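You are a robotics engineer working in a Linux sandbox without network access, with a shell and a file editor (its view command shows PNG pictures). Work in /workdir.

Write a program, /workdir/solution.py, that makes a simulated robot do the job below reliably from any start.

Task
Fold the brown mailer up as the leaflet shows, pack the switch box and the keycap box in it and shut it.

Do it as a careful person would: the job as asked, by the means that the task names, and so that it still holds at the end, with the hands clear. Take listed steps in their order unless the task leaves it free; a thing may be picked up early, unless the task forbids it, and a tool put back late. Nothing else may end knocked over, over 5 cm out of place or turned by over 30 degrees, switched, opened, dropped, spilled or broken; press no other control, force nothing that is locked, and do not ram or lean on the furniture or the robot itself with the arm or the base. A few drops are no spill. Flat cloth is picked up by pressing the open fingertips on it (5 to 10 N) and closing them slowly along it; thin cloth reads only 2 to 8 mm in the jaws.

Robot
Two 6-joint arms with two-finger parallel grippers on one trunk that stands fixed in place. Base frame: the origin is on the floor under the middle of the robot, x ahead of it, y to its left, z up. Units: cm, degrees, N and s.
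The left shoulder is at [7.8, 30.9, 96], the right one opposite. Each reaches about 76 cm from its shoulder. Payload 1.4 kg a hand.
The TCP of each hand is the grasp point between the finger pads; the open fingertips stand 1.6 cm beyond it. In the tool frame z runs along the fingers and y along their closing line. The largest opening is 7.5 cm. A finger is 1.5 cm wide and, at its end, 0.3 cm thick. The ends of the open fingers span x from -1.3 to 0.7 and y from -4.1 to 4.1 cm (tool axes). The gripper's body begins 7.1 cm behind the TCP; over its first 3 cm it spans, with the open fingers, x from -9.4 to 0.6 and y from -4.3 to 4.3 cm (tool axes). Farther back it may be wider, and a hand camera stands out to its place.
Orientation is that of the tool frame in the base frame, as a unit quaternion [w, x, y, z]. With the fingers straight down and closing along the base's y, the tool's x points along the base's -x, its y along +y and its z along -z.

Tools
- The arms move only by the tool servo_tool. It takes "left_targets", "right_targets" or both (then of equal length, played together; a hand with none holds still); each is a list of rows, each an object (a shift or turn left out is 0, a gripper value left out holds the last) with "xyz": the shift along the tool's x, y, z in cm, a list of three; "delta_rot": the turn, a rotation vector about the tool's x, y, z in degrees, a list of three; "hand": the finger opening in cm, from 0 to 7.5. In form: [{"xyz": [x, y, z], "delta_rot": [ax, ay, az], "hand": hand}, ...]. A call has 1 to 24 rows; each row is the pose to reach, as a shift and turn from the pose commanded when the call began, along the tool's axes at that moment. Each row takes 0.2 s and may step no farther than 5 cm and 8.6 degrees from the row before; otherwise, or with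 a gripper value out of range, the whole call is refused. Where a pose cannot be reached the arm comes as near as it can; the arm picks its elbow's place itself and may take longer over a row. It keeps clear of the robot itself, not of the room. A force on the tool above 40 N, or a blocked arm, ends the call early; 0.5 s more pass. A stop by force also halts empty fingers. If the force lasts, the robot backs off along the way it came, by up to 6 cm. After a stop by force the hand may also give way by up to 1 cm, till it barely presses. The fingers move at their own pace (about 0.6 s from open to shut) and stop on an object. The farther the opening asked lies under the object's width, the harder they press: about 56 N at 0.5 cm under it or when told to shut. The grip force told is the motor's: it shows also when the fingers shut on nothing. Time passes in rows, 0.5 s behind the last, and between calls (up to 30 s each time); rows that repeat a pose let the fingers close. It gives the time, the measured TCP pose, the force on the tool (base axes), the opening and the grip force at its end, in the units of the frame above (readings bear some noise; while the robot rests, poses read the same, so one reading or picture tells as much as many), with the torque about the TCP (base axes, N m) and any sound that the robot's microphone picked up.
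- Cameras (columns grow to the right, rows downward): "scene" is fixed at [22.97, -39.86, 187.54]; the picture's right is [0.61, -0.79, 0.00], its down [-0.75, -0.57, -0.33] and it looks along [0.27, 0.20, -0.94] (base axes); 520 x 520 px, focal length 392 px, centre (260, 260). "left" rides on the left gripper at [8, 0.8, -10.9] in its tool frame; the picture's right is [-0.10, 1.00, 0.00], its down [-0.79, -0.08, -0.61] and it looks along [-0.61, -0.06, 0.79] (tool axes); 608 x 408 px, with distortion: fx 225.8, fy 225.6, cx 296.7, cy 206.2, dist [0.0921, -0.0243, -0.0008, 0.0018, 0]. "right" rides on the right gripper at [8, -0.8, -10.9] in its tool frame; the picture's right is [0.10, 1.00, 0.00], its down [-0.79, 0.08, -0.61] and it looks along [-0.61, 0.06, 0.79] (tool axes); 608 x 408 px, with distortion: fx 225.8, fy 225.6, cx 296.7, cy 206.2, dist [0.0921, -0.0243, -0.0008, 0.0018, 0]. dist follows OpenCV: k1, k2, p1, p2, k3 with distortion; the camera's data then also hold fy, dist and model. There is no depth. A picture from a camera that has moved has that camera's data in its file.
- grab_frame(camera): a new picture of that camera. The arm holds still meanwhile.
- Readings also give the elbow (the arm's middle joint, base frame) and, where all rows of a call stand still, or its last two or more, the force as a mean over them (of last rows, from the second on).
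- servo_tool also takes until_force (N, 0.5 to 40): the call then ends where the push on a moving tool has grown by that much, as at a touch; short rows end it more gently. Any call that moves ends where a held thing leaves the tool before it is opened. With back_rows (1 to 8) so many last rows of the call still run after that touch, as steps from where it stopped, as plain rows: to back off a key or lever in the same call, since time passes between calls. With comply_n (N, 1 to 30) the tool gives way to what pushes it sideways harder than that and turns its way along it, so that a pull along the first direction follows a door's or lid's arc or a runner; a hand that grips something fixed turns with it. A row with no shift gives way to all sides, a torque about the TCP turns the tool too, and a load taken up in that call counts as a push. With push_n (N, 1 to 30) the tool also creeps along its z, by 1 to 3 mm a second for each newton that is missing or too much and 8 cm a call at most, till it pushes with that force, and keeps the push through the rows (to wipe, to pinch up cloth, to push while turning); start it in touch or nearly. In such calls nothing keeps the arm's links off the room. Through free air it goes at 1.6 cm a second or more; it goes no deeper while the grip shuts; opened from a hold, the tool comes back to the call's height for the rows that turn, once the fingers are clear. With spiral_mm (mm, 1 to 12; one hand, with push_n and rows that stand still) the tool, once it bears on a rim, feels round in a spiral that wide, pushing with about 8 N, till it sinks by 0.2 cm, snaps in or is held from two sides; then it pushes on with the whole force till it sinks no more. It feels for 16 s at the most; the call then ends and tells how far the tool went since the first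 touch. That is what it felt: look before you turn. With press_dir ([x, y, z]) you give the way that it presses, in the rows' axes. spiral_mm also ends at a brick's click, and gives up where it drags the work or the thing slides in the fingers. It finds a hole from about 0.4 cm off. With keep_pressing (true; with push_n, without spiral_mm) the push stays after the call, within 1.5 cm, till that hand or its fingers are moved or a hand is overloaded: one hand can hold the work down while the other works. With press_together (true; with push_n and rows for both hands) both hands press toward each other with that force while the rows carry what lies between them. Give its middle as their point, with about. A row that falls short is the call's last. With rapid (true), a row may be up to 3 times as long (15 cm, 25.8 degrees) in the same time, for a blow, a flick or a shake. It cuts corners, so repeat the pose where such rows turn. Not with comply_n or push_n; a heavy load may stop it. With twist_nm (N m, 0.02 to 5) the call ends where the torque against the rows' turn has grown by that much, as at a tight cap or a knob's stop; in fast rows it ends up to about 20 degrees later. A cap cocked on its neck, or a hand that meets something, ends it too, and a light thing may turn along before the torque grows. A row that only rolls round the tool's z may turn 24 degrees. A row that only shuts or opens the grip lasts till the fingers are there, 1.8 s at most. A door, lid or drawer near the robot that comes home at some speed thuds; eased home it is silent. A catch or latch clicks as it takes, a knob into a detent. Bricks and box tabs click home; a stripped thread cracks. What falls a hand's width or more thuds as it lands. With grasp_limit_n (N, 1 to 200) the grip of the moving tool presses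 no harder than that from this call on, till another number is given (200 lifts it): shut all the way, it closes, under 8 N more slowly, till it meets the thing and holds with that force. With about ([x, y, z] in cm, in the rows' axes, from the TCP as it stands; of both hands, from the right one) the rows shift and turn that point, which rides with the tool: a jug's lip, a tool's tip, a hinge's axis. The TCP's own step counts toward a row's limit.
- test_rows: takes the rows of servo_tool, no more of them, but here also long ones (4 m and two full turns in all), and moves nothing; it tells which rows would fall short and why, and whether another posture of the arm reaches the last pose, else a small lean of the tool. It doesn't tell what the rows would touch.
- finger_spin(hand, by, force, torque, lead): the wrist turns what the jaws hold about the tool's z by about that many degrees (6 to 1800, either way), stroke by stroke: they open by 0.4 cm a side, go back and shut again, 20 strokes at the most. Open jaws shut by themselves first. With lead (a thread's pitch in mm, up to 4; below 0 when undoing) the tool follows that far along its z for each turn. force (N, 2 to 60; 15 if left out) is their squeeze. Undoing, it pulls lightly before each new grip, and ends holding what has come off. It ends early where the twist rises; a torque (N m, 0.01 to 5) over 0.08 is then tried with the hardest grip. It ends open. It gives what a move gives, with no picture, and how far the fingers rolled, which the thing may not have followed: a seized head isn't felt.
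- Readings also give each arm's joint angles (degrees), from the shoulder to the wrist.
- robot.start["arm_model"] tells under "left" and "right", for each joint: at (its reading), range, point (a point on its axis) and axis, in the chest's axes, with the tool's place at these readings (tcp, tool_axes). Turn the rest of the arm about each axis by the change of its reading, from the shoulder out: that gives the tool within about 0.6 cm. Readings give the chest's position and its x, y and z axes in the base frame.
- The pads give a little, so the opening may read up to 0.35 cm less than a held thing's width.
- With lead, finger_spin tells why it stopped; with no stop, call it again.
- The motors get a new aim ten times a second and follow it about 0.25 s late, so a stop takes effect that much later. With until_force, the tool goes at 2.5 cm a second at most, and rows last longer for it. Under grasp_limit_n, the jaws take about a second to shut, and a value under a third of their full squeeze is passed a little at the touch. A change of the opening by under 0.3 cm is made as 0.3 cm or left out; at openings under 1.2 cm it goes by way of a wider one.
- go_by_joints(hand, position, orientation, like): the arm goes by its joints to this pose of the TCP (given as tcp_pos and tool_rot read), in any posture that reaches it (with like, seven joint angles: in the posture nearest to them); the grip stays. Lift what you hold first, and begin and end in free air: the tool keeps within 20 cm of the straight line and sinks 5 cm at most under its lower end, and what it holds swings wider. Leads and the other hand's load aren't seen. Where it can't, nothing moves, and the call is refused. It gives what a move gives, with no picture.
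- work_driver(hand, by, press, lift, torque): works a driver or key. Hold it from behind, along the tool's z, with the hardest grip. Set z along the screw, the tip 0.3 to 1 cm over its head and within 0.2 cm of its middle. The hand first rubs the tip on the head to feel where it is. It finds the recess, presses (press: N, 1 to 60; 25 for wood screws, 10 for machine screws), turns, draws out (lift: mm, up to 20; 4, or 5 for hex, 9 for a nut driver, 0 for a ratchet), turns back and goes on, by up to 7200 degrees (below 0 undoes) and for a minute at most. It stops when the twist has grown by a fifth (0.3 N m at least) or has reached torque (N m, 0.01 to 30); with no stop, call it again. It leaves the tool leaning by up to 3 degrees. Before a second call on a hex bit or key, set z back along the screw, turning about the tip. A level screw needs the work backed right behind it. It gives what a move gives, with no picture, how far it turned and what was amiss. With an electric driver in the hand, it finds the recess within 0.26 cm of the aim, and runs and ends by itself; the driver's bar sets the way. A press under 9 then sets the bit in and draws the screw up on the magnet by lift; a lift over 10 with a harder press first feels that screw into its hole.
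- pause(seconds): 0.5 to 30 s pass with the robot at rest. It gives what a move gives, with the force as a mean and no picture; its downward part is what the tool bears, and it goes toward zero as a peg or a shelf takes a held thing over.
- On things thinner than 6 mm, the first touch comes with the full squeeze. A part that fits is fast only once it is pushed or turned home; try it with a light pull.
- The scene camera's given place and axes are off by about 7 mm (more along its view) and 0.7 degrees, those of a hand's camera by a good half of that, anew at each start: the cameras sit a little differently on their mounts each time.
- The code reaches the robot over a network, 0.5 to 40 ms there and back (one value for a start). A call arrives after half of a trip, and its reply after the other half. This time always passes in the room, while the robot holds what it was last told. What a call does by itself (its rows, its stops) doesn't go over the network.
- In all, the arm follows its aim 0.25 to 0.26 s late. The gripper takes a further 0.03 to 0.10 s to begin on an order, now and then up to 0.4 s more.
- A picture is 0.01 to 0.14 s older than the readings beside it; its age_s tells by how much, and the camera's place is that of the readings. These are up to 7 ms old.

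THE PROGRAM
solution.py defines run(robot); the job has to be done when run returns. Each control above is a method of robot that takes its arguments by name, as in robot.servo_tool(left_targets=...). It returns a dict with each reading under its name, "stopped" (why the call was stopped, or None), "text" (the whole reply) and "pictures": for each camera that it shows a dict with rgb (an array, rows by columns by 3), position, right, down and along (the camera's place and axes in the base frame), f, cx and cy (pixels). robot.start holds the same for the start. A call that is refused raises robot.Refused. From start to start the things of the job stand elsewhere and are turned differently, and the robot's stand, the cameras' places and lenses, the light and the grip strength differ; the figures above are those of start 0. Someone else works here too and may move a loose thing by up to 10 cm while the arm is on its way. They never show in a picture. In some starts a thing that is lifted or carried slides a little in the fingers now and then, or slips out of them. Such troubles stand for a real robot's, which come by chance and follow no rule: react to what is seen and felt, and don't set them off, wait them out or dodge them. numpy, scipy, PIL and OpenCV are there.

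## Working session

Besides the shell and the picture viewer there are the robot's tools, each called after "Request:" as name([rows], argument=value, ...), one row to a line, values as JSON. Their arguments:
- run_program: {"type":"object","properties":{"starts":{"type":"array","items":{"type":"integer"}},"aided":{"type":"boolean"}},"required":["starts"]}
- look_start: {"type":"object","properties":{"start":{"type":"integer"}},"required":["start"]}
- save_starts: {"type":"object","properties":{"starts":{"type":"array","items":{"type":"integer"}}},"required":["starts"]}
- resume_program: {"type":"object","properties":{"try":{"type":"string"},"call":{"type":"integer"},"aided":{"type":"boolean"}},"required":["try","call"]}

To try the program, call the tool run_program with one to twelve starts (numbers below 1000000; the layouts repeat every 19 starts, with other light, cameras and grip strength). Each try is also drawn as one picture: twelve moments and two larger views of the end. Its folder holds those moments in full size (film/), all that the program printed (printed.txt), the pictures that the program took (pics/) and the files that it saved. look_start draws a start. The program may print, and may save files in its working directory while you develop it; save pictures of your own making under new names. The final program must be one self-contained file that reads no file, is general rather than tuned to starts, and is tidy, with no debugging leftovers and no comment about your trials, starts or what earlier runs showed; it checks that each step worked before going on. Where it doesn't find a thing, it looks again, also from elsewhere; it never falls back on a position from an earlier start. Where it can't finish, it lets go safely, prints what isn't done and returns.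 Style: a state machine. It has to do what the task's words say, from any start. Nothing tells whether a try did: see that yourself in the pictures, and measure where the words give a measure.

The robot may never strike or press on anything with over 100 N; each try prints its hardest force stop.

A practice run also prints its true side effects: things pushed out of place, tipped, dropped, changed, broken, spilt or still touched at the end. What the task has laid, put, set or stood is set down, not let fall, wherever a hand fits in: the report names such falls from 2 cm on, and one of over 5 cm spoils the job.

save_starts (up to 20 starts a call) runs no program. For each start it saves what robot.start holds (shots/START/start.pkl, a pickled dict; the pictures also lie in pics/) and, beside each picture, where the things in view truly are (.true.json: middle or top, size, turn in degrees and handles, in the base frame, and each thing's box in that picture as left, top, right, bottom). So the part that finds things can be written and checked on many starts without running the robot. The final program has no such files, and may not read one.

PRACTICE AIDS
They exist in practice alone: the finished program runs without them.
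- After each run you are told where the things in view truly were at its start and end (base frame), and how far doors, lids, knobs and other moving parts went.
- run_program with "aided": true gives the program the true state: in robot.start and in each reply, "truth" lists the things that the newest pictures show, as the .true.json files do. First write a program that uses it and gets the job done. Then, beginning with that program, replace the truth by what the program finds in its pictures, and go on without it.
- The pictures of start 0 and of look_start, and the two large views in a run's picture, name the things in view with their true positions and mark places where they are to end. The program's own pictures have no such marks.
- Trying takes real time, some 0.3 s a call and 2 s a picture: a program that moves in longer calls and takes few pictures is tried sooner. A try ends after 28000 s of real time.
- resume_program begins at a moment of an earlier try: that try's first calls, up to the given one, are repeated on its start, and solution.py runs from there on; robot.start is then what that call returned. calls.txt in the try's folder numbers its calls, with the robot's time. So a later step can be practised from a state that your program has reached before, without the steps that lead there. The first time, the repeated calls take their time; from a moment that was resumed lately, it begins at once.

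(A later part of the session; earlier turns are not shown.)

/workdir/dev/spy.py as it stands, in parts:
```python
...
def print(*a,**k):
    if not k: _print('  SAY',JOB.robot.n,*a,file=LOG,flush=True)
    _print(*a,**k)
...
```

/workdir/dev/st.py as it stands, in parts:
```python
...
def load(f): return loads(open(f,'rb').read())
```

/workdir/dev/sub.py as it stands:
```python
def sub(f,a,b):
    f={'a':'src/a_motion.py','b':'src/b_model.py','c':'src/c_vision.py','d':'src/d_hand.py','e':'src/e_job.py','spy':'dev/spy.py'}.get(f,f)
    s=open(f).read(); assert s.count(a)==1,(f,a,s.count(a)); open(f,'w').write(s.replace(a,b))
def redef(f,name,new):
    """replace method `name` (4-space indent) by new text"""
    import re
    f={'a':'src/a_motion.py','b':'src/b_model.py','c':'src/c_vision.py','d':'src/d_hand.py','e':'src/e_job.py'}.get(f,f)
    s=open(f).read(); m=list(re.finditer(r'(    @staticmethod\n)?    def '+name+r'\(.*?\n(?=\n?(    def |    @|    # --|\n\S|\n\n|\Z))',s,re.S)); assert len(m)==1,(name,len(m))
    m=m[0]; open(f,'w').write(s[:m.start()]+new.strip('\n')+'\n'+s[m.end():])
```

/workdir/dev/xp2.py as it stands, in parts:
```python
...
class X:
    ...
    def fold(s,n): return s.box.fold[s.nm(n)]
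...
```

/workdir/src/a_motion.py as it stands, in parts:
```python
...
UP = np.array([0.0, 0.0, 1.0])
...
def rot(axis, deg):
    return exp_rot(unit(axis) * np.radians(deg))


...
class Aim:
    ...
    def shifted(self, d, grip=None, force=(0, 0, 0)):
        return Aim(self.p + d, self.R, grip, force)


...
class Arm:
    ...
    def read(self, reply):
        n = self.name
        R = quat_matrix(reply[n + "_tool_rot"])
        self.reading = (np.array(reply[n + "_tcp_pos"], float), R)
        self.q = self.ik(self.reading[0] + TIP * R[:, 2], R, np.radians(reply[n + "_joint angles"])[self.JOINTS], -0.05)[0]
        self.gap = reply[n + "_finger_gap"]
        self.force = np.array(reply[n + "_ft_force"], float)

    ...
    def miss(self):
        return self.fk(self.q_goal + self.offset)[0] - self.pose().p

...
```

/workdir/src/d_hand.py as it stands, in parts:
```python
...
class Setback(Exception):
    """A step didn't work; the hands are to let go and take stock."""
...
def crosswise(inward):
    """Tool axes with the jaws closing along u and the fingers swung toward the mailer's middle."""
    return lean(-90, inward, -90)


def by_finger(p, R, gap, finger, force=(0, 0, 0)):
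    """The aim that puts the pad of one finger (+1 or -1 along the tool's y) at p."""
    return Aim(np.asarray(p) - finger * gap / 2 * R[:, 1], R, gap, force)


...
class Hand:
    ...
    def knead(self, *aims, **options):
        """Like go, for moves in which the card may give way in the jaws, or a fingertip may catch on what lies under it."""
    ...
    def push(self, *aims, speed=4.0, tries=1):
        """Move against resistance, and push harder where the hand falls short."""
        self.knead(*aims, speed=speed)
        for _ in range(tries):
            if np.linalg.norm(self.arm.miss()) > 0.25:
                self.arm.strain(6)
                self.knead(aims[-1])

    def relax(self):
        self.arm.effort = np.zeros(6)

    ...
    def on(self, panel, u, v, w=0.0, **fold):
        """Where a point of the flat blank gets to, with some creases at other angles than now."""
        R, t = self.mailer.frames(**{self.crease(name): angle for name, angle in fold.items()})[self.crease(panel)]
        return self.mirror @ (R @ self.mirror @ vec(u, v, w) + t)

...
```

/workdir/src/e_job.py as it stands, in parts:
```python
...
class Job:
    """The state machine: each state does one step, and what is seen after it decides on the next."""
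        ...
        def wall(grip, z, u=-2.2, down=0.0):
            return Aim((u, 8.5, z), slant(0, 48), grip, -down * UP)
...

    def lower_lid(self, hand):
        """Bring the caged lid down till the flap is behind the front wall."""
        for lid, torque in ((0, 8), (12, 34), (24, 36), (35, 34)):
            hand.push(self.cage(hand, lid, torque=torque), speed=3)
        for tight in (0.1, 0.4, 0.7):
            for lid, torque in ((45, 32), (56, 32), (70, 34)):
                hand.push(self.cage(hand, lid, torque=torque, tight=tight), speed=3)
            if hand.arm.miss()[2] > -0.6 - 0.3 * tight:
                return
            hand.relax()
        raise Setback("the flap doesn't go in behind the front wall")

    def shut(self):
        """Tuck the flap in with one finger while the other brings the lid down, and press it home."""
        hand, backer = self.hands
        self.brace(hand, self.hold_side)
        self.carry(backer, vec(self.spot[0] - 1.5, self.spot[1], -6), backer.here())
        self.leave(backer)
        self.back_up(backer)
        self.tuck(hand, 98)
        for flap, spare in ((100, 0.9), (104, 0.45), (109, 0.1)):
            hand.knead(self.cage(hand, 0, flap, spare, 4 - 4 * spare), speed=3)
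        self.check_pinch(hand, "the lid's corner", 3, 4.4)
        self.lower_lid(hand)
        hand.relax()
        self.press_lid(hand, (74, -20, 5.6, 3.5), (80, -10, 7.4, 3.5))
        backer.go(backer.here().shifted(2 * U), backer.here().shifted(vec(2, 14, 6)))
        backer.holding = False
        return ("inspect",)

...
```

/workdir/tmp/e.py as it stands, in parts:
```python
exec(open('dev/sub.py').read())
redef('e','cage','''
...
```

Request:
resume_program(try="110_start108", call=474, aided=true)

```text
start 108: the program ran to its end; ended at 871 s after 51 calls; force stops 0; side effects: none; picture: runs/121_start108/film.png
truly, at the start (base frame, cm): brown mailer middle [46.1, -7.9, 74.1], turned -116.0 degrees; switch box middle [49.1, 27.0, 74.8], turned -63.0 degrees; brown mailer inside top [46.4, -8.1, 74.3], turned -116.0 degrees; keycap box middle [47.8, -29.6, 74.8], turned 25.0 degrees; brown mailer right inner wall middle [38.2, -24.2, 74.1], turned to -0.0 degrees (shut 90.0, open 0.0); brown mailer right wall top middle [39.6, -21.4, 74.1], turned to -0.0 degrees (shut 90.0, open 0.0); brown mailer right front ear middle [34.3, -14.1, 74.1], turned to -0.0 degrees (shut 90.0, open 0.0); brown mailer right outer wall middle [41.0, -18.5, 74.1], turned to -0.0 degrees (shut 90.0, open 0.0); screen spray middle [44.0, 45.6, 79.5], turned -90.0 degrees; air blower middle [43.5, 52.3, 79.8], turned -90.0 degrees; brown mailer right back ear middle [48.5, -21.0, 74.1], turned to 0.0 degrees (shut 90.0, open 0.0); red lens brush middle [43.0, 58.8, 78.8], turned -90.0 degrees; brown mailer front wall middle [38.8, -4.4, 74.1], turned to 0.0 degrees (shut 90.0, open 0.0); putty pot middle [52.5, 48.3, 76.9], turned -90.0 degrees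; brown mailer back wall middle [53.3, -11.4, 74.1], turned to -0.0 degrees (shut 90.0, open 0.0); brown mailer right lid wing middle [56.2, -23.7, 74.1], turned to 0.0 degrees (shut 90.0, open 0.0)
truly, at the end (base frame, cm): brown mailer middle [46.0, 0.4, 74.1], turned -98.0 degrees; screen spray middle [44.0, 45.6, 79.5], turned -90.0 degrees; air blower middle [43.5, 52.3, 79.8], turned -90.0 degrees; putty pot middle [52.5, 48.3, 76.9], turned -90.0 degrees; brown mailer right wall top middle [44.9, -8.1, 80.0], turned to 85.6 degrees (shut 90.0, open 0.0); brown mailer right outer wall middle [44.8, -8.4, 77.1], turned to 89.5 degrees (shut 90.0, open 0.0); brown mailer left wall top middle [47.1, 8.8, 80.0], turned to 87.0 degrees (shut 90.0, open 0.0); folded teal t-shirt middle [56.4, -52.6, 76.9], turned -89.0 degrees; brown mailer right inner wall middle [44.9, -7.7, 77.2], turned to 93.7 degrees (shut 90.0, open 0.0); brown mailer right lid wing middle [45.1, -6.9, 77.6], turned to 100.5 degrees (shut 90.0, open 0.0); folded black t-shirt middle [58.1, -52.1, 74.9], turned -91.0 degrees; brown mailer left outer wall middle [47.2, 9.2, 77.1], turned to 89.5 degrees (shut 90.0, open 0.0); brown mailer left inner wall middle [47.1, 8.4, 77.2], turned to 92.3 degrees (shut 90.0, open 0.0); cleaning caddy middle [53.3, 52.8, 75.2], turned -90.0 degrees; brown mailer lid middle [46.0, 0.4, 79.7], turned to 91.4 degrees (shut 90.0, open 0.0); brown mailer front wall middle [40.9, 1.1, 77.0], turned to 89.2 degrees (shut 90.0, open 0.0)
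truly, parts that move: brown mailer right inner wall turns from 90 (shut) to 0 (open) degrees: -0 at the start, -0 to 93.7 on the way, 93.7 at the end; brown mailer right wall top turns from 90 (shut) to 0 (open) degrees: -0 at the start, -0 to 86.8 on the way, 85.6 at the end; brown mailer right front ear turns from 90 (shut) to 0 (open) degrees: -0 at the start, -0 to 89.7 on the way, 89.5 at the end; brown mailer right outer wall turns from 90 (shut) to 0 (open) degrees: -0 at the start, -0 to 90.2 on the way, 89.5 at the end; brown mailer right back ear turns from 90 (shut) to 0 (open) degrees: 0 at the start, 0 to 0 on the way, 0 at the end; brown mailer front wall turns from 90 (shut) to 0 (open) degrees: 0 at the start, 0 to 89.9 on the way, 89.2 at the end; brown mailer back wall turns from 90 (shut) to 0 (open) degrees: -0 at the start, -0 to 91.3 on the way, 91.2 at the end; brown mailer right lid wing turns from 90 (shut) to 0 (open) degrees: 0 at the start, 0 to 100.8 on the way, 100.5 at the end
Done: the mailer is folded, packed and shut.
```

```bash
cd /workdir && for r in 119_start107 121_start108; do grep "lower_lid\|press_lid" runs/$r/trace.txt | cut -c1-120; done; r=120_start102; cut -c1-130 runs/$r/log.txt | head -50; cut -c1-120 runs/$r/trace.txt | head -75
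```

```text
489 lower_lid:1716   l(3.6,-0.4,15.4) e(-0.1,0.0,0.1) g3.33 M44.6,-0.2,-7 T=113
490 lower_lid:1716   l(1.7,-0.4,14.7) e(-0.3,-0.1,0.3) g3.33 M44.6,-0.2,-7 T=108 L=13
491 lower_lid:1716   l(1.7,-0.5,14.6) e(-0.3,-0.1,0.2) g3.33 M44.6,-0.2,-7
492 lower_lid:1716   l(0.8,-0.4,13.6) e(0.3,-0.1,0.3) g3.67 M44.6,-0.2,-7 T=113 L=20
493 lower_lid:1716   l(1.0,-0.6,13.8) e(0.4,-0.2,0.5) g3.62 M44.6,-0.4,-7
494 lower_lid:1716   l(-0.2,-0.5,13.1) e(-0.7,-0.1,-0.2) g3.65 r(6.1,1.5,4.6) e(-0.0,-0.1,0.2) g0.00 M44.6,-0.4,-7 T=105
495 lower_lid:1716   l(-1.9,-0.3,11.2) e(-1.4,0.1,-0.8) g3.83 M44.6,-0.3,-7 T=93 L=48
496 lower_lid:1716   l(-1.8,-0.2,11.2) e(-1.3,0.2,-0.8) g3.83 M44.6,-0.3,-7
497 lower_lid:1719   l(-1.8,-0.1,10.2) e(-0.5,0.3,-0.7) g3.85 M44.6,-0.2,-7 T=107 L=53
498 lower_lid:1719   l(-1.8,-0.1,10.2) e(-0.5,0.3,-0.6) g3.85 M44.6,-0.2,-7
499 lower_lid:1719   l(-2.0,-0.1,9.3) e(0.0,0.3,-0.2) g3.75 M44.7,-0.2,-7 T=114 L=58
500 lower_lid:1719   l(-2.0,-0.1,9.2) e(-0.0,0.3,-0.3) g4.10 M44.7,-0.2,-7 T=109
501 lower_lid:1719   l(-2.2,-0.2,8.1) e(0.3,0.2,0.2) g3.85 M44.8,-0.3,-7 T=113 L=66
502 lower_lid:1719   l(-2.3,-0.3,7.9) e(0.2,0.1,-0.0) g3.85 M44.8,-0.3,-7 L=68
503 press_lid:1747   l(-3.1,0.1,7.2) e(0.5,0.5,-0.2) g5.65 M44.5,-0.1,-7 T=103 L=72
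504 press_lid:1747   l(-3.9,0.1,7.0) e(0.7,0.5,-0.2) g7.38 M44.4,-0.1,-7 T=101 L=76
505 press_lid:1747   l(-4.3,-0.1,6.2) e(0.4,0.3,-0.4) g7.35 M44.4,-0.1,-7 T=88 L=91
506 press_lid:1748 paus  M44.4,-0.1,-7
507 press_lid:1749   l(-5.0,2.9,12.3) e(-0.3,0.3,-0.3) g7.35 M44.4,-0.1,-7
499 lower_lid:1716   l(3.5,-0.5,15.2) e(-0.2,-0.1,-0.1) g3.31 M46.0,0.4,-8 T=113
500 lower_lid:1716   l(3.6,-0.3,15.2) e(-0.1,0.0,-0.2) g3.31 M46.0,0.4,-8 T=115
501 lower_lid:1716   l(1.7,-0.5,14.6) e(-0.3,-0.1,0.1) g3.35 M46.0,0.4,-8 T=111 L=12
502 lower_lid:1716   l(1.6,-0.5,14.6) e(-0.4,-0.1,0.1) g3.35 M46.0,0.4,-8
503 lower_lid:1716   l(0.8,-0.4,13.8) e(0.3,-0.0,0.5) g3.68 M46.0,0.4,-8 L=18
504 lower_lid:1716   l(0.5,-0.4,13.5) e(-0.0,0.0,0.2) g3.67 M46.0,0.4,-8 L=20
505 lower_lid:1716   l(-0.3,-0.4,12.4) e(0.2,0.0,0.4) g3.74 M45.9,0.4,-8 T=115 L=28
506 lower_lid:1716   l(-0.5,-0.4,12.2) e(0.0,0.0,0.1) g3.76 M45.9,0.4,-8
507 lower_lid:1719   l(-1.4,-0.3,10.8) e(-0.1,0.1,0.0) g3.87 M45.9,0.4,-8 L=42
508 lower_lid:1719   l(-2.3,-0.3,8.7) e(-0.3,0.1,-0.8) g4.16 M46.2,0.3,-8 T=110 L=61
509 lower_lid:1719   l(-2.2,-0.1,8.8) e(-0.2,0.3,-0.6) g3.91 M46.2,0.3,-8 T=114
510 lower_lid:1719   l(-2.7,-0.1,7.3) e(-0.2,0.3,-0.6) g3.90 M46.2,0.3,-7 T=109 L=74
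511 lower_lid:1719   l(-2.7,-0.2,7.2) e(-0.3,0.2,-0.7) g3.90 M46.2,0.3,-7
512 press_lid:1747   l(-3.1,-0.2,7.1) e(0.4,0.2,-0.4) g5.62 M46.1,0.4,-8 T=102
513 press_lid:1747   l(-3.9,-0.1,7.1) e(0.7,0.3,-0.1) g7.42 M46.0,0.4,-8 L=76
514 press_lid:1747   l(-4.3,-0.1,6.2) e(0.4,0.3,-0.4) g7.41 M46.0,0.4,-8 T=88 L=91
515 press_lid:1748 paus  M46.0,0.4,-8
516 press_lid:1749   l(-4.6,2.7,12.5) e(0.1,0.1,-0.1) g7.41 M46.0,0.4,-8
== shut call 457 t775 M47.7,0.4,2 B=90 T=73 F=90 fe-=90 i+=92 i-=95 o+=90 o-=90 t+=88 t-=86 w+=101 w-=101
  look 463 r q0.94 d0.2,0.0,-0.4 i+99/92 t+80/88
  lid 463 L2/-0 T71/73
  look 468 l q0.83 d-0.3,-1.0,1.2! i+99/92 t+80/88
  lid 468 L-0/-0 T70/73
== inspect call 498 t825 M42.4,1.2,-8 B=91 be+=90 T=104 F=89 i+=92 i-=95 L=68 o+=90 w+=100 w-=100
  look 501 lr q1.00 d0.1,-0.1,-0.5 i+99/92 t+80/88
  lid 501 L71/68 T104/104
== shut call 501 t828 M42.4,1.2,-8 B=91 T=104 F=89 i+=92 L=68 o+=90 o-=90 w+=100 w-=100
  look 505 r q0.95 d-0.2,0.2,-0.6 t+80/88
  lid 505 L72/68 T105/104
  look 518 r q1.06 d0.1,0.1,2.0 t+80/87 L75/92! T105/88!
  lid 518 L75/92 T105/88
  look 521 r q0.98 d0.1,0.1,0.2 i+99/92 t+80/87 L74/92! T105/88!
  lid 521 L74/92 T105/88
  look 531 r q0.27 d7.2,15.3,-7.1! i+99/92 t-80/87 t+80/87 L74/91! T105/89!
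  look 531 r q0.53 d9.1,4.7,-94.0! i+99/92 t-80/87 t+80/87 L71/91! T105/89!
  look 531 r q0.48 d6.0,8.7,-6.9! i+99/92 t-80/87 t+80/87 L74/91! T105/89!
  look 531 r q0.23 d8.3,8.2,12.9! i+99/92 t-80/87 t+80/87 L74/91! T105/89!
  SAY 531 shut: the mailer isn't to be seen
== recover call 531 t865 M40.2,-13.9,-3 t53 B=91 T=89 F=89 fe-=89 i+=92 L=91 o+=90 o-=90 w+=100
  look 539 lr q0.14 d10.7,7.6,4.6! i+99/92 t-80/87 t+80/87 L32/91! T75/89!
  look 539 lr q0.17 d11.7,1.8,4.9! i+99/92 t-80/87 t+80/87 L16/91! T60/89!
  look 539 lr q0.17 d11.5,3.0,4.6! i+99/92 t-80/87 t+80/87 L16/91! T74/89!
  look 539 lr q0.16 d13.3,4.8,-16.5! i+99/92 t-80/87 t+80/87 L16/91! T58/89!
  look 539 lr q0.17 d11.7,2.2,-175.3! i+99/92 t-80/87 t+80/87 L6/91! T58/89!
  look 539 lr q0.17 d11.8,1.3,5.3! i+99/92 t-80/87 t+80/87 L16/91! T74/89!
  look 539 lr q0.16 d12.6,0.2,12.1! i+99/92 t-80/87 t+80/87 L20/91! T75/89!
  SAY 539 recover: the mailer isn't to be seen
== recover call 539 t873 M31.0,-7.2,4 t32 B=91 T=89 F=89 fe+=90 fe-=89 i+=92 L=91 o+=90 o-=90 w+=100
  look 545 lr q0.17 d9.5,19.7,6.5! i+99/92 t-80/87 t+80/87 L14/90! T60/89!
  look 545 lr q0.11 d12.8,22.0,-83.9! i+99/92 t-80/87 t+80/87 L55/90! T60/89!
  look 545 lr q0.14 d18.7,30.1,20.7! i+99/92 t-80/87 t+80/87 L69/90! T104/89!
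  look 545 lr q0.08 d16.3,25.8,-34.3! i+99/92 t-80/87 t+80/87 L71/90! T60/89!
  look 545 lr q0.12 d15.7,26.2,-156.6! i+99/92 t-80/87 t+80/87 L69/90! T104/89!
  look 545 lr q0.22 d12.2,6.5,-173.3! i+99/92 t-80/87 t+80/87 L3/90! T60/89!
  look 545 lr q0.11 d12.7,22.3,-83.4! i+99/92 t-80/87 t+80/87 L55/90! T60/89!
  SAY 545 recover: the mailer isn't to be seen
== recover call 545 t883 M34.1,-18.5,4 t30 B=91 T=89 F=89 fe-=89 i+=92 L=90 o+=90 o-=90 w+=100
  look 551 lr q0.07 d13.0,6.4,-3.4! i-99/93 i+99/92 t-80/87 t+80/87 L38/89! T60/90!
  look 551 lr q0.27 d11.7,-4.1,-90.1! i-99/93 i+99/92 t-80/87 t+80/87 L14/89! T59/90!
  look 551 lr q0.09 d12.8,2.5,-8.0! i-99/93 i+99/92 t-80/87 t+80/87 L29/89! T60/90!
  look 551 lr q0.16 d10.4,-5.2,-69.3! i-99/93 i+99/92 t-80/87 t+80/87 L21/89! T59/90!
  look 551 lr q0.24 d10.2,-4.3,90.7! i-99/93 i+99/92 t-80/87 t+80/87 L22/89! T61/90!
  look 551 lr q0.10 d10.5,-4.8,112.5! i-99/93 i+99/92 t-80/87 t+80/87 L14/89! T60/90!
  look 551 lr q0.27 d11.8,-4.1,-90.1! i-99/93 i+99/92 t-80/87 t+80/87 L14/89! T59/90!
  SAY 551 recover: the mailer isn't to be seen
== recover call 551 t893 M30.8,-6.1,12 t38 B=91 T=90 F=89 fe+=90 fe-=89 i+=92 i-=93 L=89 o+=90 o-=90 w+=100
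  call 552 ['heard: thud']
  look 557 lr q0.00 d15.0,11.9,-15.2! t+80/87 w+102/90!
458 carry:1288   r(-1.9,8.5,4.3) e(0.2,0.2,0.1) g0.86 M45.8,0.3,-7
459 carry:1288   r(-2.0,8.4,4.3) e(0.1,0.1,0.1) g0.86 M45.8,0.3,-7
460 let_go:972   r(-9.6,8.2,11.0) e(0.0,-0.0,0.1) g3.17 M45.5,0.4,-9
461 approach:957   r(0.1,24.1,13.1) e(0.1,0.1,0.1) g0.00 M45.5,0.4,-9
462 approach:958 go_b  M45.5,0.4,-9
463 look:933 grab  M45.5,0.4,-9 be+=89
464 back_up:1709   r(7.5,1.4,4.5) e(-0.0,-0.1,0.1) g0.00 M45.5,0.4,-9
465 back_up:1710   r(5.7,1.6,4.4) e(0.0,0.1,0.0) g0.00 M45.4,0.4,-9
466 approach:957   l(3.9,6.5,21.9) e(0.0,-0.1,0.1) g5.04 M45.4,0.4,-9
467 approach:958 go_b  M45.4,0.4,-9
468 look:933 grab  M45.4,0.4,-9
469 tuck:1676   l(4.2,-0.6,20.6) e(-0.1,-0.2,0.1) g5.04 M45.4,0.4,-9
470 tuck:1676   l(4.3,-0.3,20.5) e(0.0,0.1,0.1) g5.04 M45.4,0.4,-9
471 tuck:1678   l(4.3,-0.3,17.8) e(0.0,0.1,-0.1) g5.04 M45.4,0.4,-9 L=2
472 tuck:1678   l(4.0,-0.3,17.3) e(-0.1,0.1,-0.1) g5.04 M45.4,0.4,-9 T=83
473 tuck:1678   l(3.8,-0.3,16.4) e(-0.3,0.1,-0.4) g5.04 M45.4,0.4,-9 T=97
474 tuck:1678   l(3.8,-0.3,16.5) e(-0.2,0.1,-0.3) g5.04 M45.4,0.4,-9
475 tuck:1678   l(3.9,-0.3,16.0) e(-0.1,0.1,-0.2) g5.04 M45.4,0.4,-9 T=102
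476 shut:1734   l(4.1,-0.3,15.7) e(-0.1,0.1,-0.0) g4.56 M45.4,0.4,-9 T=105
477 shut:1734   l(3.7,-0.4,15.5) e(-0.2,-0.0,-0.1) g4.06 M45.4,0.4,-9 T=110
478 shut:1734   l(3.6,-0.4,15.6) e(-0.2,-0.0,0.2) g3.67 M45.4,0.4,-9
479 lower_lid:1716   l(3.3,-0.4,15.5) e(-0.4,-0.0,0.2) g3.36 M45.4,0.4,-9 T=115
480 lower_lid:1716   l(3.4,-0.4,15.4) e(-0.3,-0.1,0.1) g3.38 M45.4,0.4,-9
481 lower_lid:1716   l(1.6,-0.5,14.6) e(-0.4,-0.1,0.1) g3.41 M45.4,0.4,-9 L=12
482 lower_lid:1716   l(1.6,-0.5,14.5) e(-0.4,-0.1,0.0) g3.41 M45.4,0.4,-9
483 lower_lid:1716   l(0.3,-0.4,13.5) e(-0.2,0.0,0.2) g3.46 M45.4,0.4,-9 L=23
484 lower_lid:1716   l(0.4,-0.4,13.4) e(-0.2,0.0,0.2) g3.58 M45.3,0.4,-9
485 lower_lid:1716   l(-0.3,-0.3,12.5) e(0.2,0.1,0.4) g3.96 M45.3,0.4,-9 L=29
486 lower_lid:1716   l(-0.5,-0.3,12.3) e(0.0,0.0,0.2) g3.96 M45.4,0.4,-9
487 lower_lid:1719   l(-1.3,-0.5,11.2) e(0.0,-0.1,0.4) g3.96 M45.4,0.2,-9 L=41
488 lower_lid:1719   l(-1.3,-0.5,11.1) e(0.0,-0.1,0.2) g3.98 M45.5,0.2,-9
489 lower_lid:1719   l(-2.2,-0.5,8.7) e(-0.2,-0.1,-0.7) g3.91 M45.5,0.1,-8 L=64
490 lower_lid:1719   l(-2.2,-0.4,8.7) e(-0.2,-0.0,-0.7) g3.91 M45.5,0.1,-8
491 lower_lid:1719   l(-2.6,-0.4,7.3) e(-0.1,0.0,-0.6) g3.91 M45.5,0.1,-8 T=112 L=76
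492 lower_lid:1719   l(-2.6,-0.4,7.3) e(-0.1,0.0,-0.6) g3.91 M45.5,0.1,-8
493 press_lid:1747   l(-2.8,-0.3,7.5) e(0.7,0.1,-0.0) g5.62 M44.9,0.5,-8 T=106 F=88 L=70
494 press_lid:1747   l(-3.9,-0.1,7.1) e(0.7,0.3,-0.1) g7.42 M42.7,0.9,-8
495 press_lid:1747   l(-3.6,-0.3,7.2) e(1.1,0.1,0.7) g7.44 M42.9,0.8,-8
496 press_lid:1748 paus  M43.0,0.8,-8
497 press_lid:1749   l(-4.6,2.7,12.6) e(0.1,0.1,0.1) g7.42 M42.4,1.2,-8 T=104 L=68
498 shut:1739   r(8.0,14.6,10.2) e(-0.1,0.0,-0.2) g0.00 M42.4,1.2,-8
499 inspect:1753   l(-7.1,16.9,15.9) e(-0.1,-0.1,-0.1) g7.42 r(-7.0,17.0,16.0) e(0.0,0.0,-0.0) g7.49 M42.4,1.2,-8
500 look:933 grab  M42.4,1.2,-8
501 look:933 grab  M42.4,1.2,-8
502 park:965   l(-12.6,31.9,22.0) e(-0.0,0.1,-0.0) g7.42 M42.4,1.2,-8
503 approach:957   r(-5.1,7.2,11.3) e(0.1,-0.0,0.0) g2.57 M42.4,1.2,-8
504 approach:958 go_b  M42.4,1.2,-8
505 look:933 grab  M42.4,1.2,-8
506 turn:1511   r(-5.0,5.2,7.6) e(0.2,0.1,0.2) g2.57 M42.8,2.2,-9 T=96 L=82
507 turn:1511   r(-5.0,5.2,7.2) e(0.1,0.1,-0.1) g2.57 M42.8,2.2,-9 T=95 L=84
508 turn:1513   r(-3.3,1.7,6.0) e(1.8,-1.3,2.7) g0.17 M44.8,4.9,-10 T=88 L=91
509 carry:1288   r(-5.2,0.8,6.0) e(-0.1,-2.2,2.7) g0.17 M46.9,5.4,-1
510 carry:1288   r(-5.3,0.9,5.9) e(-0.1,-2.1,2.6) g0.17 M46.9,5.4,-1
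511 carry:1288   r(-5.2,1.0,5.9) e(-0.1,-2.0,2.5) g0.17 M46.9,5.4,-1
512 carry:1288   r(-5.2,1.0,5.9) e(-0.0,-2.0,2.5) g0.17 M46.9,5.4,-1
513 let_go:972   r(-5.0,8.0,12.0) e(0.1,0.3,-0.2) g2.47 M47.8,2.4,5
514 turn:1517   r(-8.9,12.2,16.1) e(0.1,0.2,0.1) g2.47 M47.8,2.4,5
515 park:965   l(-13.0,34.1,22.0) e(-0.0,0.1,-0.0) g7.42 M47.8,2.4,5
516 approach:957   r(-6.0,8.5,12.0) e(-0.0,-0.0,0.0) g3.17 M47.8,2.4,5
517 approach:958 go_b  M47.8,2.4,5
518 look:933 grab  M47.8,2.4,5 fe+=90
519 approach:957   r(-6.0,8.5,12.0) e(-0.0,0.0,0.0) g3.17 M47.8,2.4,5
520 approach:958 go_b  M47.8,2.4,5
521 look:933 grab  M47.8,2.4,5
522 hold_side:1572   r(-3.5,8.4,8.0) e(-0.0,-0.1,0.0) g3.17 M47.8,2.4,5
523 hold_side:1574   r(-0.6,7.7,6.3) e(1.6,-0.8,2.1) g0.84 M48.2,3.5,5 t-=84
524 carry:1288   r(-0.5,7.0,6.4) e(1.7,-1.5,2.2) g0.84 M46.5,1.7,-8 i-=98 t-=82
525 carry:1288   r(-0.7,7.2,6.2) e(1.5,-1.3,2.0) g0.84 M46.3,1.6,-8
526 carry:1288   r(-0.8,7.2,6.0) e(1.4,-1.3,1.8) g0.84 M46.3,1.6,-8
527 carry:1288   r(-0.9,7.2,6.0) e(1.3,-1.3,1.8) g0.82 M46.3,1.6,-8
528 let_go:972   r(-10.1,9.0,10.3) e(-0.5,0.5,-0.6) g3.12 M36.4,0.3,-6 t15 w-=119
529 approach:957   r(-0.1,24.4,12.6) e(-0.1,0.4,-0.4) g0.86 M40.2,-13.8,-3 t53 i-=94 t-=87 w-=104
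530 approach:958 go_b  M40.2,-13.9,-3 t53
531 look:933 grab  M40.2,-13.9,-3 t53
532 let_go:972   r(-0.9,31.3,19.5) e(0.1,0.2,-0.4) g3.14 M38.3,-19.8,1 t49
```

```bash
cd /workdir && grep "call" runs/119_start107/log.txt | cut -c1-200; grep "call" runs/121_start108/log.txt | cut -c1-200; sed -n 488,497p runs/119_start107/calls.txt | cut -c1-300; ls runs/119_start107
```

```text
== shut call 465 t787 M46.1,0.0,2 B=91 T=72 F=90 fe-=90 i-=93 o+=90 o-=90 t+=87 t-=88 w+=101 w-=100
  call 493 ['stopped in row 1 (left hand): the held thing left the tool; the commanded pose is now the measured one']
== inspect call 508 t840 M44.4,-0.1,-7 B=91 be+=90 T=88 F=89 i+=92 i-=93 L=91 o+=90 o-=90 w+=101
== shut call 474 t807 M47.9,0.9,1 B=90 T=73 F=90 fe-=90 i-=94 o+=90 o-=90 t+=87 t-=87 w+=101 w-=101
== inspect call 517 t858 M46.0,0.4,-8 be+=90 T=88 F=89 i+=92 i-=94 L=91 o+=90 o-=90 w+=100 w-=100
488 811.1 s servo_tool
489 812.3 s servo_tool
490 813.7 s servo_tool
491 814.4 s servo_tool
492 815.8 s servo_tool
493 816.9 s servo_tool
494 818.4 s servo_tool
495 820.0 s servo_tool
496 820.7 s servo_tool
497 822.3 s servo_tool
calls.txt
film
film.png
log.txt
look472.pk
look477.pk
look511.pk
pics
printed.txt
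solution.py
st465.st
st508.st
trace.txt
```

```bash
cd /workdir && cat > tmp/t.py <<'EOF'
import pickle,glob,sys
from scipy.optimize import brentq
src=''.join(open(f).read() for f in sorted(glob.glob('src/[a-z]_*.py')))
exec(src)
start=pickle.load(open(sorted(glob.glob('shots/*/start.pkl'))[0],'rb'))
class R: pass
r=R(); r.start=start
J=Job(r); h=J.left
J.mailer.fold['back']=90
def ch(L,a,d,T=114,sp=0):
    b=h.on('lid',20.93-a,0,-sp,lid=L); f=h.on('flap',20.93+d,0,lid=L,flap=T); du,_,dz=b-f
    return np.hypot(du,dz),np.degrees(np.arctan2(-dz,du)),b.round(1),f.round(1)
for L,a in ((0,1.3),(12,1.8),(24,2.3),(35,2.65),(46,2.9),(58,3.15),(69,3.35)):
    d=brentq(lambda d:ch(L,a,d)[0]-3.6,2,5); print(L,a,round(d,2),ch(L,a,d))
for T,sp in ((100,.9),(106,.4)): print(ch(0,1.3,3.7,T,sp))
EOF
python3 tmp/t.py; grep -n "check_pinch" -A3 src/e_job.py | sed -n 1,12p
```

```text
0 1.3 3.71 (np.float64(3.600000000000001), np.float64(-1.1384644408084474), array([ 5.3,  0. , 14.6]), array([ 1.7,  0. , 14.6]))
12 1.8 3.68 (np.float64(3.600000000000003), np.float64(-4.976690226649199), array([ 3.6,  0. , 14. ]), array([ 0. ,  0. , 13.7]))
24 2.3 3.56 (np.float64(3.600000000000024), np.float64(-8.038847635621282), array([ 2.2,  0. , 13. ]), array([-1.4,  0. , 12.5]))
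35 2.65 3.4 (np.float64(3.6), np.float64(-12.022570240524267), array([ 1.1,  0. , 12. ]), array([-2.4,  0. , 11.3]))
46 2.9 3.23 (np.float64(3.600000000000001), np.float64(-17.38952539869535), array([ 0.2,  0. , 11. ]), array([-3.2,  0. ,  9.9]))
58 3.15 2.99 (np.float64(3.5999999999999917), np.float64(-22.910999424030848), array([-0.5,  0. ,  9.7]), array([-3.8,  0. ,  8.3]))
69 3.35 2.73 (np.float64(3.599999999999925), np.float64(-27.671100893086614), array([-0.9,  0. ,  8.5]), array([-4.1,  0. ,  6.8]))
(np.float64(4.788030385386961), np.float64(9.681676796785647), array([ 6.2,  0. , 14.6]), array([ 1.5,  0. , 15.4]))
(np.float64(4.1696613728977034), np.float64(5.840891358242853), array([ 5.7,  0. , 14.6]), array([ 1.6,  0. , 15.1]))
358:    def check_pinch(self, hand, what, least=0.1, most=0.45):
359-        if not least < hand.arm.gap < most:
360-            raise Setback(f"the jaws read {hand.arm.gap:.2f} cm at {what}")
361-
--
371:        self.check_pinch(hand, "the front ear")
372-        hand.go(*(ear(angle).shifted(0, 0, -min(angle / 15, 2) * UP) for angle in (15, 30, 45, 58, 68)), speed=4)
373-        hand.go(ear(50), *gripping(ear(33), 0, 1), *gripping(ear(33), 3, 3), backed(ear(33, 3), 6), speed=8)
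374-        hand.expect(12, front=27, front_ear=24)
--
394:        self.check_pinch(hand, "the front wall")
395-
```

```bash
cd /workdir && cat > tmp/ed.py <<'EOF'
exec(open('dev/sub.py').read())
redef('e','cage','''
    @staticmethod
    def cage(hand, lid, flap=114, spare=0.0, torque=0.0, tight=0.0):
        """The aim of a hand with one fingertip on the flap and the other on the lid, or spare behind it.

        The places are so chosen that the jaws keep their gap while the lid turns. torque is to bend the lid over;
        tight draws the hand toward the lid's hinge, which folds the flap farther in.
        """
        behind, ahead = (np.interp(lid, (0, 20, 45, 70), cm) for cm in ((1.4, 2.2, 3.0, 3.55), (3.92, 3.83, 3.47, 2.9)))
        back = hand.on("lid", 20.93 - behind, 0, -spare, lid=lid)
        du, _, dz = back - hand.on("flap", 20.93 + ahead, 0, lid=lid, flap=flap)
        R, axes = rot(V, np.degrees(np.arctan2(-dz, du))) @ crosswise(56), rot(V, -lid)
        force = axes @ (torque / (9.93 - behind) * -U + (flap - 75) / 11 * rot(V, -flap) @ -U)
        aim = by_finger(back - 0.7 * R[:, 0] - tight * axes @ UP, R, np.hypot(du, dz), 1, force)
        return aim.shifted(0, None, force) if lid else aim
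''')
redef('e','lower_lid','''
    def lower_lid(self, hand):
        """Bring the caged lid down till the flap is behind the front wall."""
        for lid, torque in ((12, 32), (24, 34), (35, 32)):
            hand.push(self.cage(hand, lid, torque=torque), speed=3)
        for tight in (0.2, 0.5, 0.8):
            hand.relax()
            hand.push(self.cage(hand, 46, torque=28, tight=tight), speed=3)
            hand.push(*(self.cage(hand, lid, torque=27, tight=tight) for lid in (57, 68)), speed=3, tries=2)
            if hand.arm.miss()[2] > -0.5 - 0.4 * tight:
                return
        raise Setback("the flap doesn't go in behind the front wall")
''')
sub('e','''        for flap, spare in ((100, 0.9), (104, 0.45), (109, 0.1)):
            hand.knead(self.cage(hand, 0, flap, spare, 4 - 4 * spare), speed=3)''','''        for flap, spare in ((100, 0.9), (106, 0.4), (114, 0)):
            hand.knead(self.cage(hand, 0, flap, spare, 8 - 8 * spare), speed=3)''')
sub('e','''(74, -20, 5.6, 3.5), (80, -10, 7.4, 3.5))''','''(72, -4, 4.6, 3.5), (80, 4, 7.4, 3.5))''')
sub('e','''        if not least < hand.arm.gap < most:
            raise Setback(f"the jaws read {hand.arm.gap:.2f} cm at {what}")
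''','''        if not least < hand.arm.gap < most:
            raise Setback(f"the jaws read {hand.arm.gap:.2f} cm at {what}")
        if np.linalg.norm(hand.arm.miss()) > 1.8:
            raise Setback(f"the fingers are held up on their way to {what}")
''')
EOF
python3 tmp/ed.py && dev/mk 0 "inspect" runs/110_start101/st491.st,runs/110_start102/st457.st,runs/110_start107/st465.st,runs/110_start108/st474.st,runs/110_start110/st474.st
```

```text
(no output)
```

Request:
resume_program(try="110_start107", call=465, aided=true)

```text
start 107: the program ran to its end; ended at 844 s after 44 calls; force stops 0; side effects: none; picture: runs/122_start107/film.png
truly, at the start (base frame, cm): brown mailer middle [48.3, 6.9, 74.1], turned -112.0 degrees; switch box middle [53.3, 37.1, 74.8], turned -90.0 degrees; brown mailer inside top [48.7, 6.8, 74.3], turned -112.0 degrees; keycap box middle [52.7, -15.3, 74.8], turned 132.0 degrees; folded teal t-shirt middle [56.4, -42.6, 76.9], turned -89.0 degrees; folded black t-shirt middle [58.1, -42.1, 74.9], turned -91.0 degrees; screen spray middle [44.0, 55.6, 79.5], turned -90.0 degrees; air blower middle [43.5, 62.3, 79.8], turned -90.0 degrees; red lens brush middle [43.0, 68.8, 78.8], turned -90.0 degrees; putty pot middle [52.5, 58.3, 76.9], turned -90.0 degrees; swab tube middle [52.0, 70.6, 78.5], turned -90.0 degrees; brown mailer right inner wall middle [41.5, -9.9, 74.1], turned to -0.0 degrees (shut 90.0, open 0.0)
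truly, at the end (base frame, cm): brown mailer middle [44.7, -0.3, 74.1], turned -97.0 degrees; folded teal t-shirt middle [56.4, -42.6, 76.9], turned -89.0 degrees; brown mailer right wall top middle [43.6, -8.7, 80.0], turned to 86.7 degrees (shut 90.0, open 0.0); folded black t-shirt middle [58.1, -42.1, 74.9], turned -91.0 degrees; brown mailer right front ear middle [40.7, -8.3, 76.9], turned to 89.4 degrees (shut 90.0, open 0.0); brown mailer right outer wall middle [43.6, -9.0, 77.1], turned to 89.5 degrees (shut 90.0, open 0.0); brown mailer left wall top middle [45.8, 8.2, 80.0], turned to 87.0 degrees (shut 90.0, open 0.0); brown mailer right inner wall middle [43.7, -8.3, 77.2], turned to 92.6 degrees (shut 90.0, open 0.0); brown mailer right lid wing middle [43.9, -7.5, 77.6], turned to 100.5 degrees (shut 90.0, open 0.0); brown mailer left outer wall middle [45.8, 8.5, 77.1], turned to 89.5 degrees (shut 90.0, open 0.0); brown mailer left inner wall middle [45.7, 7.8, 77.2], turned to 92.3 degrees (shut 90.0, open 0.0); brown mailer left lid wing middle [45.7, 7.0, 77.6], turned to 100.7 degrees (shut 90.0, open 0.0); brown mailer lid middle [44.7, -0.3, 79.7], turned to 91.4 degrees (shut 90.0, open 0.0); brown mailer front wall middle [39.5, 0.4, 77.0], turned to 89.2 degrees (shut 90.0, open 0.0); brown mailer tuck flap middle [39.8, 0.4, 76.9], turned to 88.2 degrees (shut 90.0, open 0.0); brown mailer back wall middle [49.7, -0.9, 77.1], turned to 91.2 degrees (shut 90.0, open 0.0)
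truly, parts that move: brown mailer right inner wall turns from 90 (shut) to 0 (open) degrees: -0 at the start, -0 to 92.7 on the way, 92.6 at the end; brown mailer right front ear turns from 90 (shut) to 0 (open) degrees: 89.5 at the start, 89.4 to 89.5 on the way, 89.4 at the end; brown mailer right wall top turns from 90 (shut) to 0 (open) degrees: 87.9 at the start, 86.7 to 87.9 on the way, 86.7 at the end; brown mailer right outer wall turns from 90 (shut) to 0 (open) degrees: 89.6 at the start, 89.5 to 89.7 on the way, 89.5 at the end; brown mailer right lid wing turns from 90 (shut) to 0 (open) degrees: 100.5 at the start, 100.5 to 100.5 on the way, 100.5 at the end; brown mailer front wall turns from 90 (shut) to 0 (open) degrees: 90 at the start, 89.2 to 90 on the way, 89.2 at the end; brown mailer back wall turns from 90 (shut) to 0 (open) degrees: 90.6 at the start, 90.5 to 91.3 on the way, 91.2 at the end; brown mailer lid turns from 90 (shut) to 0 (open) degrees: 0.6 at the start, 0.5 to 91.4 on the way, 91.4 at the end
Not done: the mailer isn't shut
```

Request:
resume_program(try="110_start102", call=457, aided=true)

```text
start 102: the program ran to its end; ended at 833 s after 43 calls; force stops 0; side effects: none; picture: runs/123_start102/film.png
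truly, at the start (base frame, cm): brown mailer middle [44.6, 8.9, 74.1], turned -106.0 degrees; switch box middle [38.7, 35.4, 74.8], turned 1.0 degrees; brown mailer inside top [45.0, 8.8, 74.3], turned -106.0 degrees; keycap box middle [37.2, -21.1, 74.8], turned 3.0 degrees; brown mailer left front ear middle [39.8, 21.4, 74.1], turned to -0.0 degrees (shut 90.0, open 0.0); brown mailer right front ear middle [34.1, 0.7, 74.1], turned to -0.0 degrees (shut 90.0, open 0.0); brown mailer right inner wall middle [39.7, -8.6, 74.1], turned to -0.0 degrees (shut 90.0, open 0.0); brown mailer left inner wall middle [49.4, 26.4, 74.1], turned to -0.0 degrees (shut 90.0, open 0.0); brown mailer right wall top middle [40.6, -5.5, 74.1], turned to -0.0 degrees (shut 90.0, open 0.0); brown mailer left wall top middle [48.6, 23.4, 74.1], turned to -0.0 degrees (shut 90.0, open 0.0); brown mailer left outer wall middle [47.7, 20.2, 74.1], turned to -0.0 degrees (shut 90.0, open 0.0); brown mailer right outer wall middle [41.4, -2.4, 74.1], turned to -0.0 degrees (shut 90.0, open 0.0); brown mailer front wall middle [36.9, 11.1, 74.1], turned to 0.0 degrees (shut 90.0, open 0.0); brown mailer left back ear middle [55.1, 17.1, 74.1], turned to 0.0 degrees (shut 90.0, open 0.0); brown mailer right back ear middle [49.3, -3.5, 74.1], turned to 0.0 degrees (shut 90.0, open 0.0); screen spray middle [39.0, 55.6, 79.5], turned -90.0 degrees
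truly, at the end (base frame, cm): brown mailer middle [45.7, 0.4, 74.1], turned -99.0 degrees; folded teal t-shirt middle [51.4, -42.6, 76.9], turned -89.0 degrees; screen spray middle [39.0, 55.6, 79.5], turned -90.0 degrees; folded black t-shirt middle [53.1, -42.1, 74.9], turned -91.0 degrees; brown mailer left wall top middle [47.1, 8.8, 80.0], turned to 87.5 degrees (shut 90.0, open 0.0); brown mailer right wall top middle [44.4, -8.0, 80.0], turned to 84.5 degrees (shut 90.0, open 0.0); putty pot middle [47.5, 58.3, 76.9], turned -90.0 degrees; brown mailer left outer wall middle [47.1, 9.2, 77.1], turned to 89.5 degrees (shut 90.0, open 0.0); air blower middle [38.5, 62.3, 79.8], turned -90.0 degrees; brown mailer left inner wall middle [47.0, 8.5, 77.2], turned to 91.7 degrees (shut 90.0, open 0.0); brown mailer left lid wing middle [47.0, 7.6, 77.6], turned to 100.6 degrees (shut 90.0, open 0.0); brown mailer right front ear middle [41.5, -7.5, 76.9], turned to 89.5 degrees (shut 90.0, open 0.0); brown mailer right outer wall middle [44.4, -8.3, 77.1], turned to 89.5 degrees (shut 90.0, open 0.0); brown mailer right inner wall middle [44.5, -7.6, 77.2], turned to 94.8 degrees (shut 90.0, open 0.0); brown mailer right lid wing middle [44.7, -6.8, 77.6], turned to 100.5 degrees (shut 90.0, open 0.0); brown mailer front wall middle [40.6, 1.2, 77.0], turned to 89.3 degrees (shut 90.0, open 0.0)
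truly, parts that move: brown mailer left front ear turns from 90 (shut) to 0 (open) degrees: -0 at the start, -0 to -0 on the way, -0 at the end; brown mailer right front ear turns from 90 (shut) to 0 (open) degrees: -0 at the start, -0 to 89.5 on the way, 89.5 at the end; brown mailer right inner wall turns from 90 (shut) to 0 (open) degrees: -0 at the start, -0 to 94.8 on the way, 94.8 at the end; brown mailer left inner wall turns from 90 (shut) to 0 (open) degrees: -0 at the start, -0 to 91.7 on the way, 91.7 at the end; brown mailer right wall top turns from 90 (shut) to 0 (open) degrees: -0 at the start, -0 to 85.7 on the way, 84.5 at the end; brown mailer left wall top turns from 90 (shut) to 0 (open) degrees: -0 at the start, -0 to 87.8 on the way, 87.5 at the end; brown mailer left outer wall turns from 90 (shut) to 0 (open) degrees: -0 at the start, -0 to 89.5 on the way, 89.5 at the end; brown mailer right outer wall turns from 90 (shut) to 0 (open) degrees: -0 at the start, -0 to 90 on the way, 89.5 at the end
Not done: the mailer isn't shut
```

```bash
cd /workdir && for r in 122_start107 123_start102; do grep "call" runs/$r/log.txt | cut -c1-150; grep "shut:\|lower_lid\|press_lid" runs/$r/trace.txt | cut -c1-120; done
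```

```text
== shut call 465 t787 M46.1,0.0,2 B=91 T=72 F=90 fe-=90 i-=93 o+=90 o-=90 t+=87 t-=88 w+=101 w-=100
== inspect call 504 t834 M44.7,-0.3,-7 be+=90 T=88 F=89 i+=92 i-=93 L=91 o+=90 o-=90 w+=101 w-=100
485 shut:1739   l(3.8,-0.1,15.3) e(-0.2,0.3,-0.2) g4.97 M44.6,-0.2,-7 T=102
486 shut:1739   l(3.5,-0.2,15.1) e(-0.2,0.2,-0.3) g4.38 M44.6,-0.2,-7 T=110
487 shut:1739   l(3.5,-0.1,15.1) e(-0.0,0.3,-0.0) g3.80 M44.6,-0.2,-7 T=114
488 lower_lid:1721   l(1.5,-0.2,14.5) e(-0.3,0.2,0.1) g3.80 M44.6,-0.2,-7 T=109 L=13
489 lower_lid:1721   l(1.5,-0.2,14.4) e(-0.3,0.2,0.0) g3.80 M44.6,-0.2,-7
490 lower_lid:1721   l(0.5,-0.2,13.4) e(0.2,0.2,0.1) g3.80 M44.6,-0.2,-7 T=114 L=21
491 lower_lid:1721   l(0.4,-0.2,13.2) e(0.0,0.1,-0.1) g3.80 M44.6,-0.2,-7 L=23
492 lower_lid:1721   l(-0.4,-0.2,12.4) e(0.3,0.1,0.2) g3.83 M44.6,-0.2,-7 L=30
493 lower_lid:1721   l(-0.6,-0.3,12.1) e(0.1,0.1,-0.1) g3.83 M44.6,-0.2,-7 L=33
494 lower_lid:1724   l(-1.1,-0.3,11.3) e(0.4,0.1,0.5) g3.83 M44.6,-0.2,-7 T=116 L=40
495 lower_lid:1724   l(-1.2,-0.2,11.1) e(0.3,0.1,0.3) g3.83 M44.6,-0.2,-7
496 lower_lid:1725   l(-2.4,-0.4,7.9) e(0.0,0.0,-0.3) g3.83 M44.7,-0.3,-7 T=111 L=69
497 lower_lid:1725   l(-2.4,-0.3,7.8) e(0.0,0.1,-0.3) g3.83 M44.7,-0.3,-7
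498 lower_lid:1725   l(-2.4,-0.3,7.8) e(0.0,0.1,-0.3) g3.83 M44.7,-0.3,-7
499 press_lid:1752   l(-2.3,-0.2,8.5) e(0.7,0.2,0.0) g4.65 M44.7,-0.3,-7 T=104
500 press_lid:1752   l(-2.9,-0.1,8.3) e(1.6,0.3,0.2) g7.45 M44.7,-0.3,-7
501 press_lid:1752   l(-4.1,-0.0,6.2) e(0.6,0.4,-0.4) g7.45 M44.7,-0.3,-7 T=88 L=91
502 press_lid:1753 paus  M44.7,-0.3,-7
503 press_lid:1754   l(-4.7,2.7,12.6) e(0.0,0.1,-0.0) g7.45 M44.7,-0.3,-7
504 shut:1744   r(8.1,15.8,10.6) e(-0.0,0.3,0.2) g0.00 M44.7,-0.3,-7
== shut call 457 t775 M47.7,0.4,2 B=90 T=73 F=90 fe-=90 i+=92 i-=95 o+=90 o-=90 t+=88 t-=86 w+=101 w-=101
  call 486 ['stopped in row 6 (left hand): the held thing left the tool; the commanded pose is now the measured one']
== inspect call 495 t823 M45.7,0.4,-9 B=91 be+=90 T=88 F=89 i+=92 i-=95 L=92 o+=90 o-=90 w+=101 w-=100
475 shut:1739   l(3.9,-0.4,15.5) e(-0.1,0.0,-0.1) g5.04 M45.4,0.4,-9 T=103
476 shut:1739   l(3.5,-0.4,15.2) e(-0.2,-0.0,-0.2) g4.34 M45.4,0.4,-9 T=112
477 shut:1739   l(3.3,-0.4,15.2) e(-0.2,-0.0,0.1) g3.77 M45.4,0.4,-9 T=116
478 lower_lid:1721   l(1.3,-0.5,14.3) e(-0.5,-0.1,-0.0) g3.79 M45.4,0.4,-9 L=13
479 lower_lid:1721   l(1.3,-0.4,14.3) e(-0.5,-0.0,-0.0) g3.79 M45.4,0.4,-9
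480 lower_lid:1721   l(0.5,-0.4,13.7) e(0.1,0.0,0.4) g3.79 M45.4,0.4,-9 L=20
481 lower_lid:1721   l(0.2,-0.4,13.4) e(-0.1,0.0,0.1) g3.79 M45.4,0.4,-9 L=22
482 lower_lid:1721   l(-0.6,-0.3,12.7) e(0.2,0.1,0.5) g3.84 M45.4,0.4,-9 L=29
483 lower_lid:1721   l(-0.7,-0.4,12.4) e(0.1,0.0,0.2) g3.84 M45.4,0.4,-9
484 lower_lid:1724   l(-1.5,-0.4,11.4) e(-0.0,0.0,0.6) g3.82 M45.4,0.4,-9 L=41
485 lower_lid:1724   l(-1.5,-0.4,11.2) e(-0.0,0.0,0.4) g3.82 M45.4,0.4,-9
486 lower_lid:1725   l(-2.9,-0.7,7.8) e(-0.5,-0.3,-0.4) g3.79 M45.5,0.1,-8 T=109 L=74
487 lower_lid:1725   l(-2.8,-0.2,7.7) e(-0.3,0.2,-0.5) g3.79 r(6.3,0.4,4.5) e(0.2,-0.0,0.1) g0.00 M45.7,0.3,-9 T=106
488 lower_lid:1725   l(-2.7,-0.2,7.7) e(-0.3,0.2,-0.5) g3.79 M45.7,0.3,-9
489 lower_lid:1725   l(-2.7,-0.2,7.7) e(-0.3,0.2,-0.5) g3.79 M45.7,0.3,-9
490 press_lid:1752   l(-2.3,0.2,8.0) e(0.6,0.6,-0.5) g4.61 M45.7,0.4,-9 T=101
491 press_lid:1752   l(-3.7,0.1,7.7) e(0.8,0.5,-0.5) g7.39 M45.7,0.4,-9 T=96 L=83
492 press_lid:1752   l(-3.7,-0.2,6.4) e(1.0,0.2,-0.1) g7.39 M45.7,0.4,-9 T=88 L=92
493 press_lid:1753 paus  M45.7,0.4,-9
494 press_lid:1754   l(-4.5,2.9,12.3) e(0.2,0.3,-0.3) g7.39 M45.7,0.4,-9
495 shut:1744   r(8.2,14.5,10.3) e(0.0,0.1,-0.1) g0.00 M45.7,0.4,-9
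```

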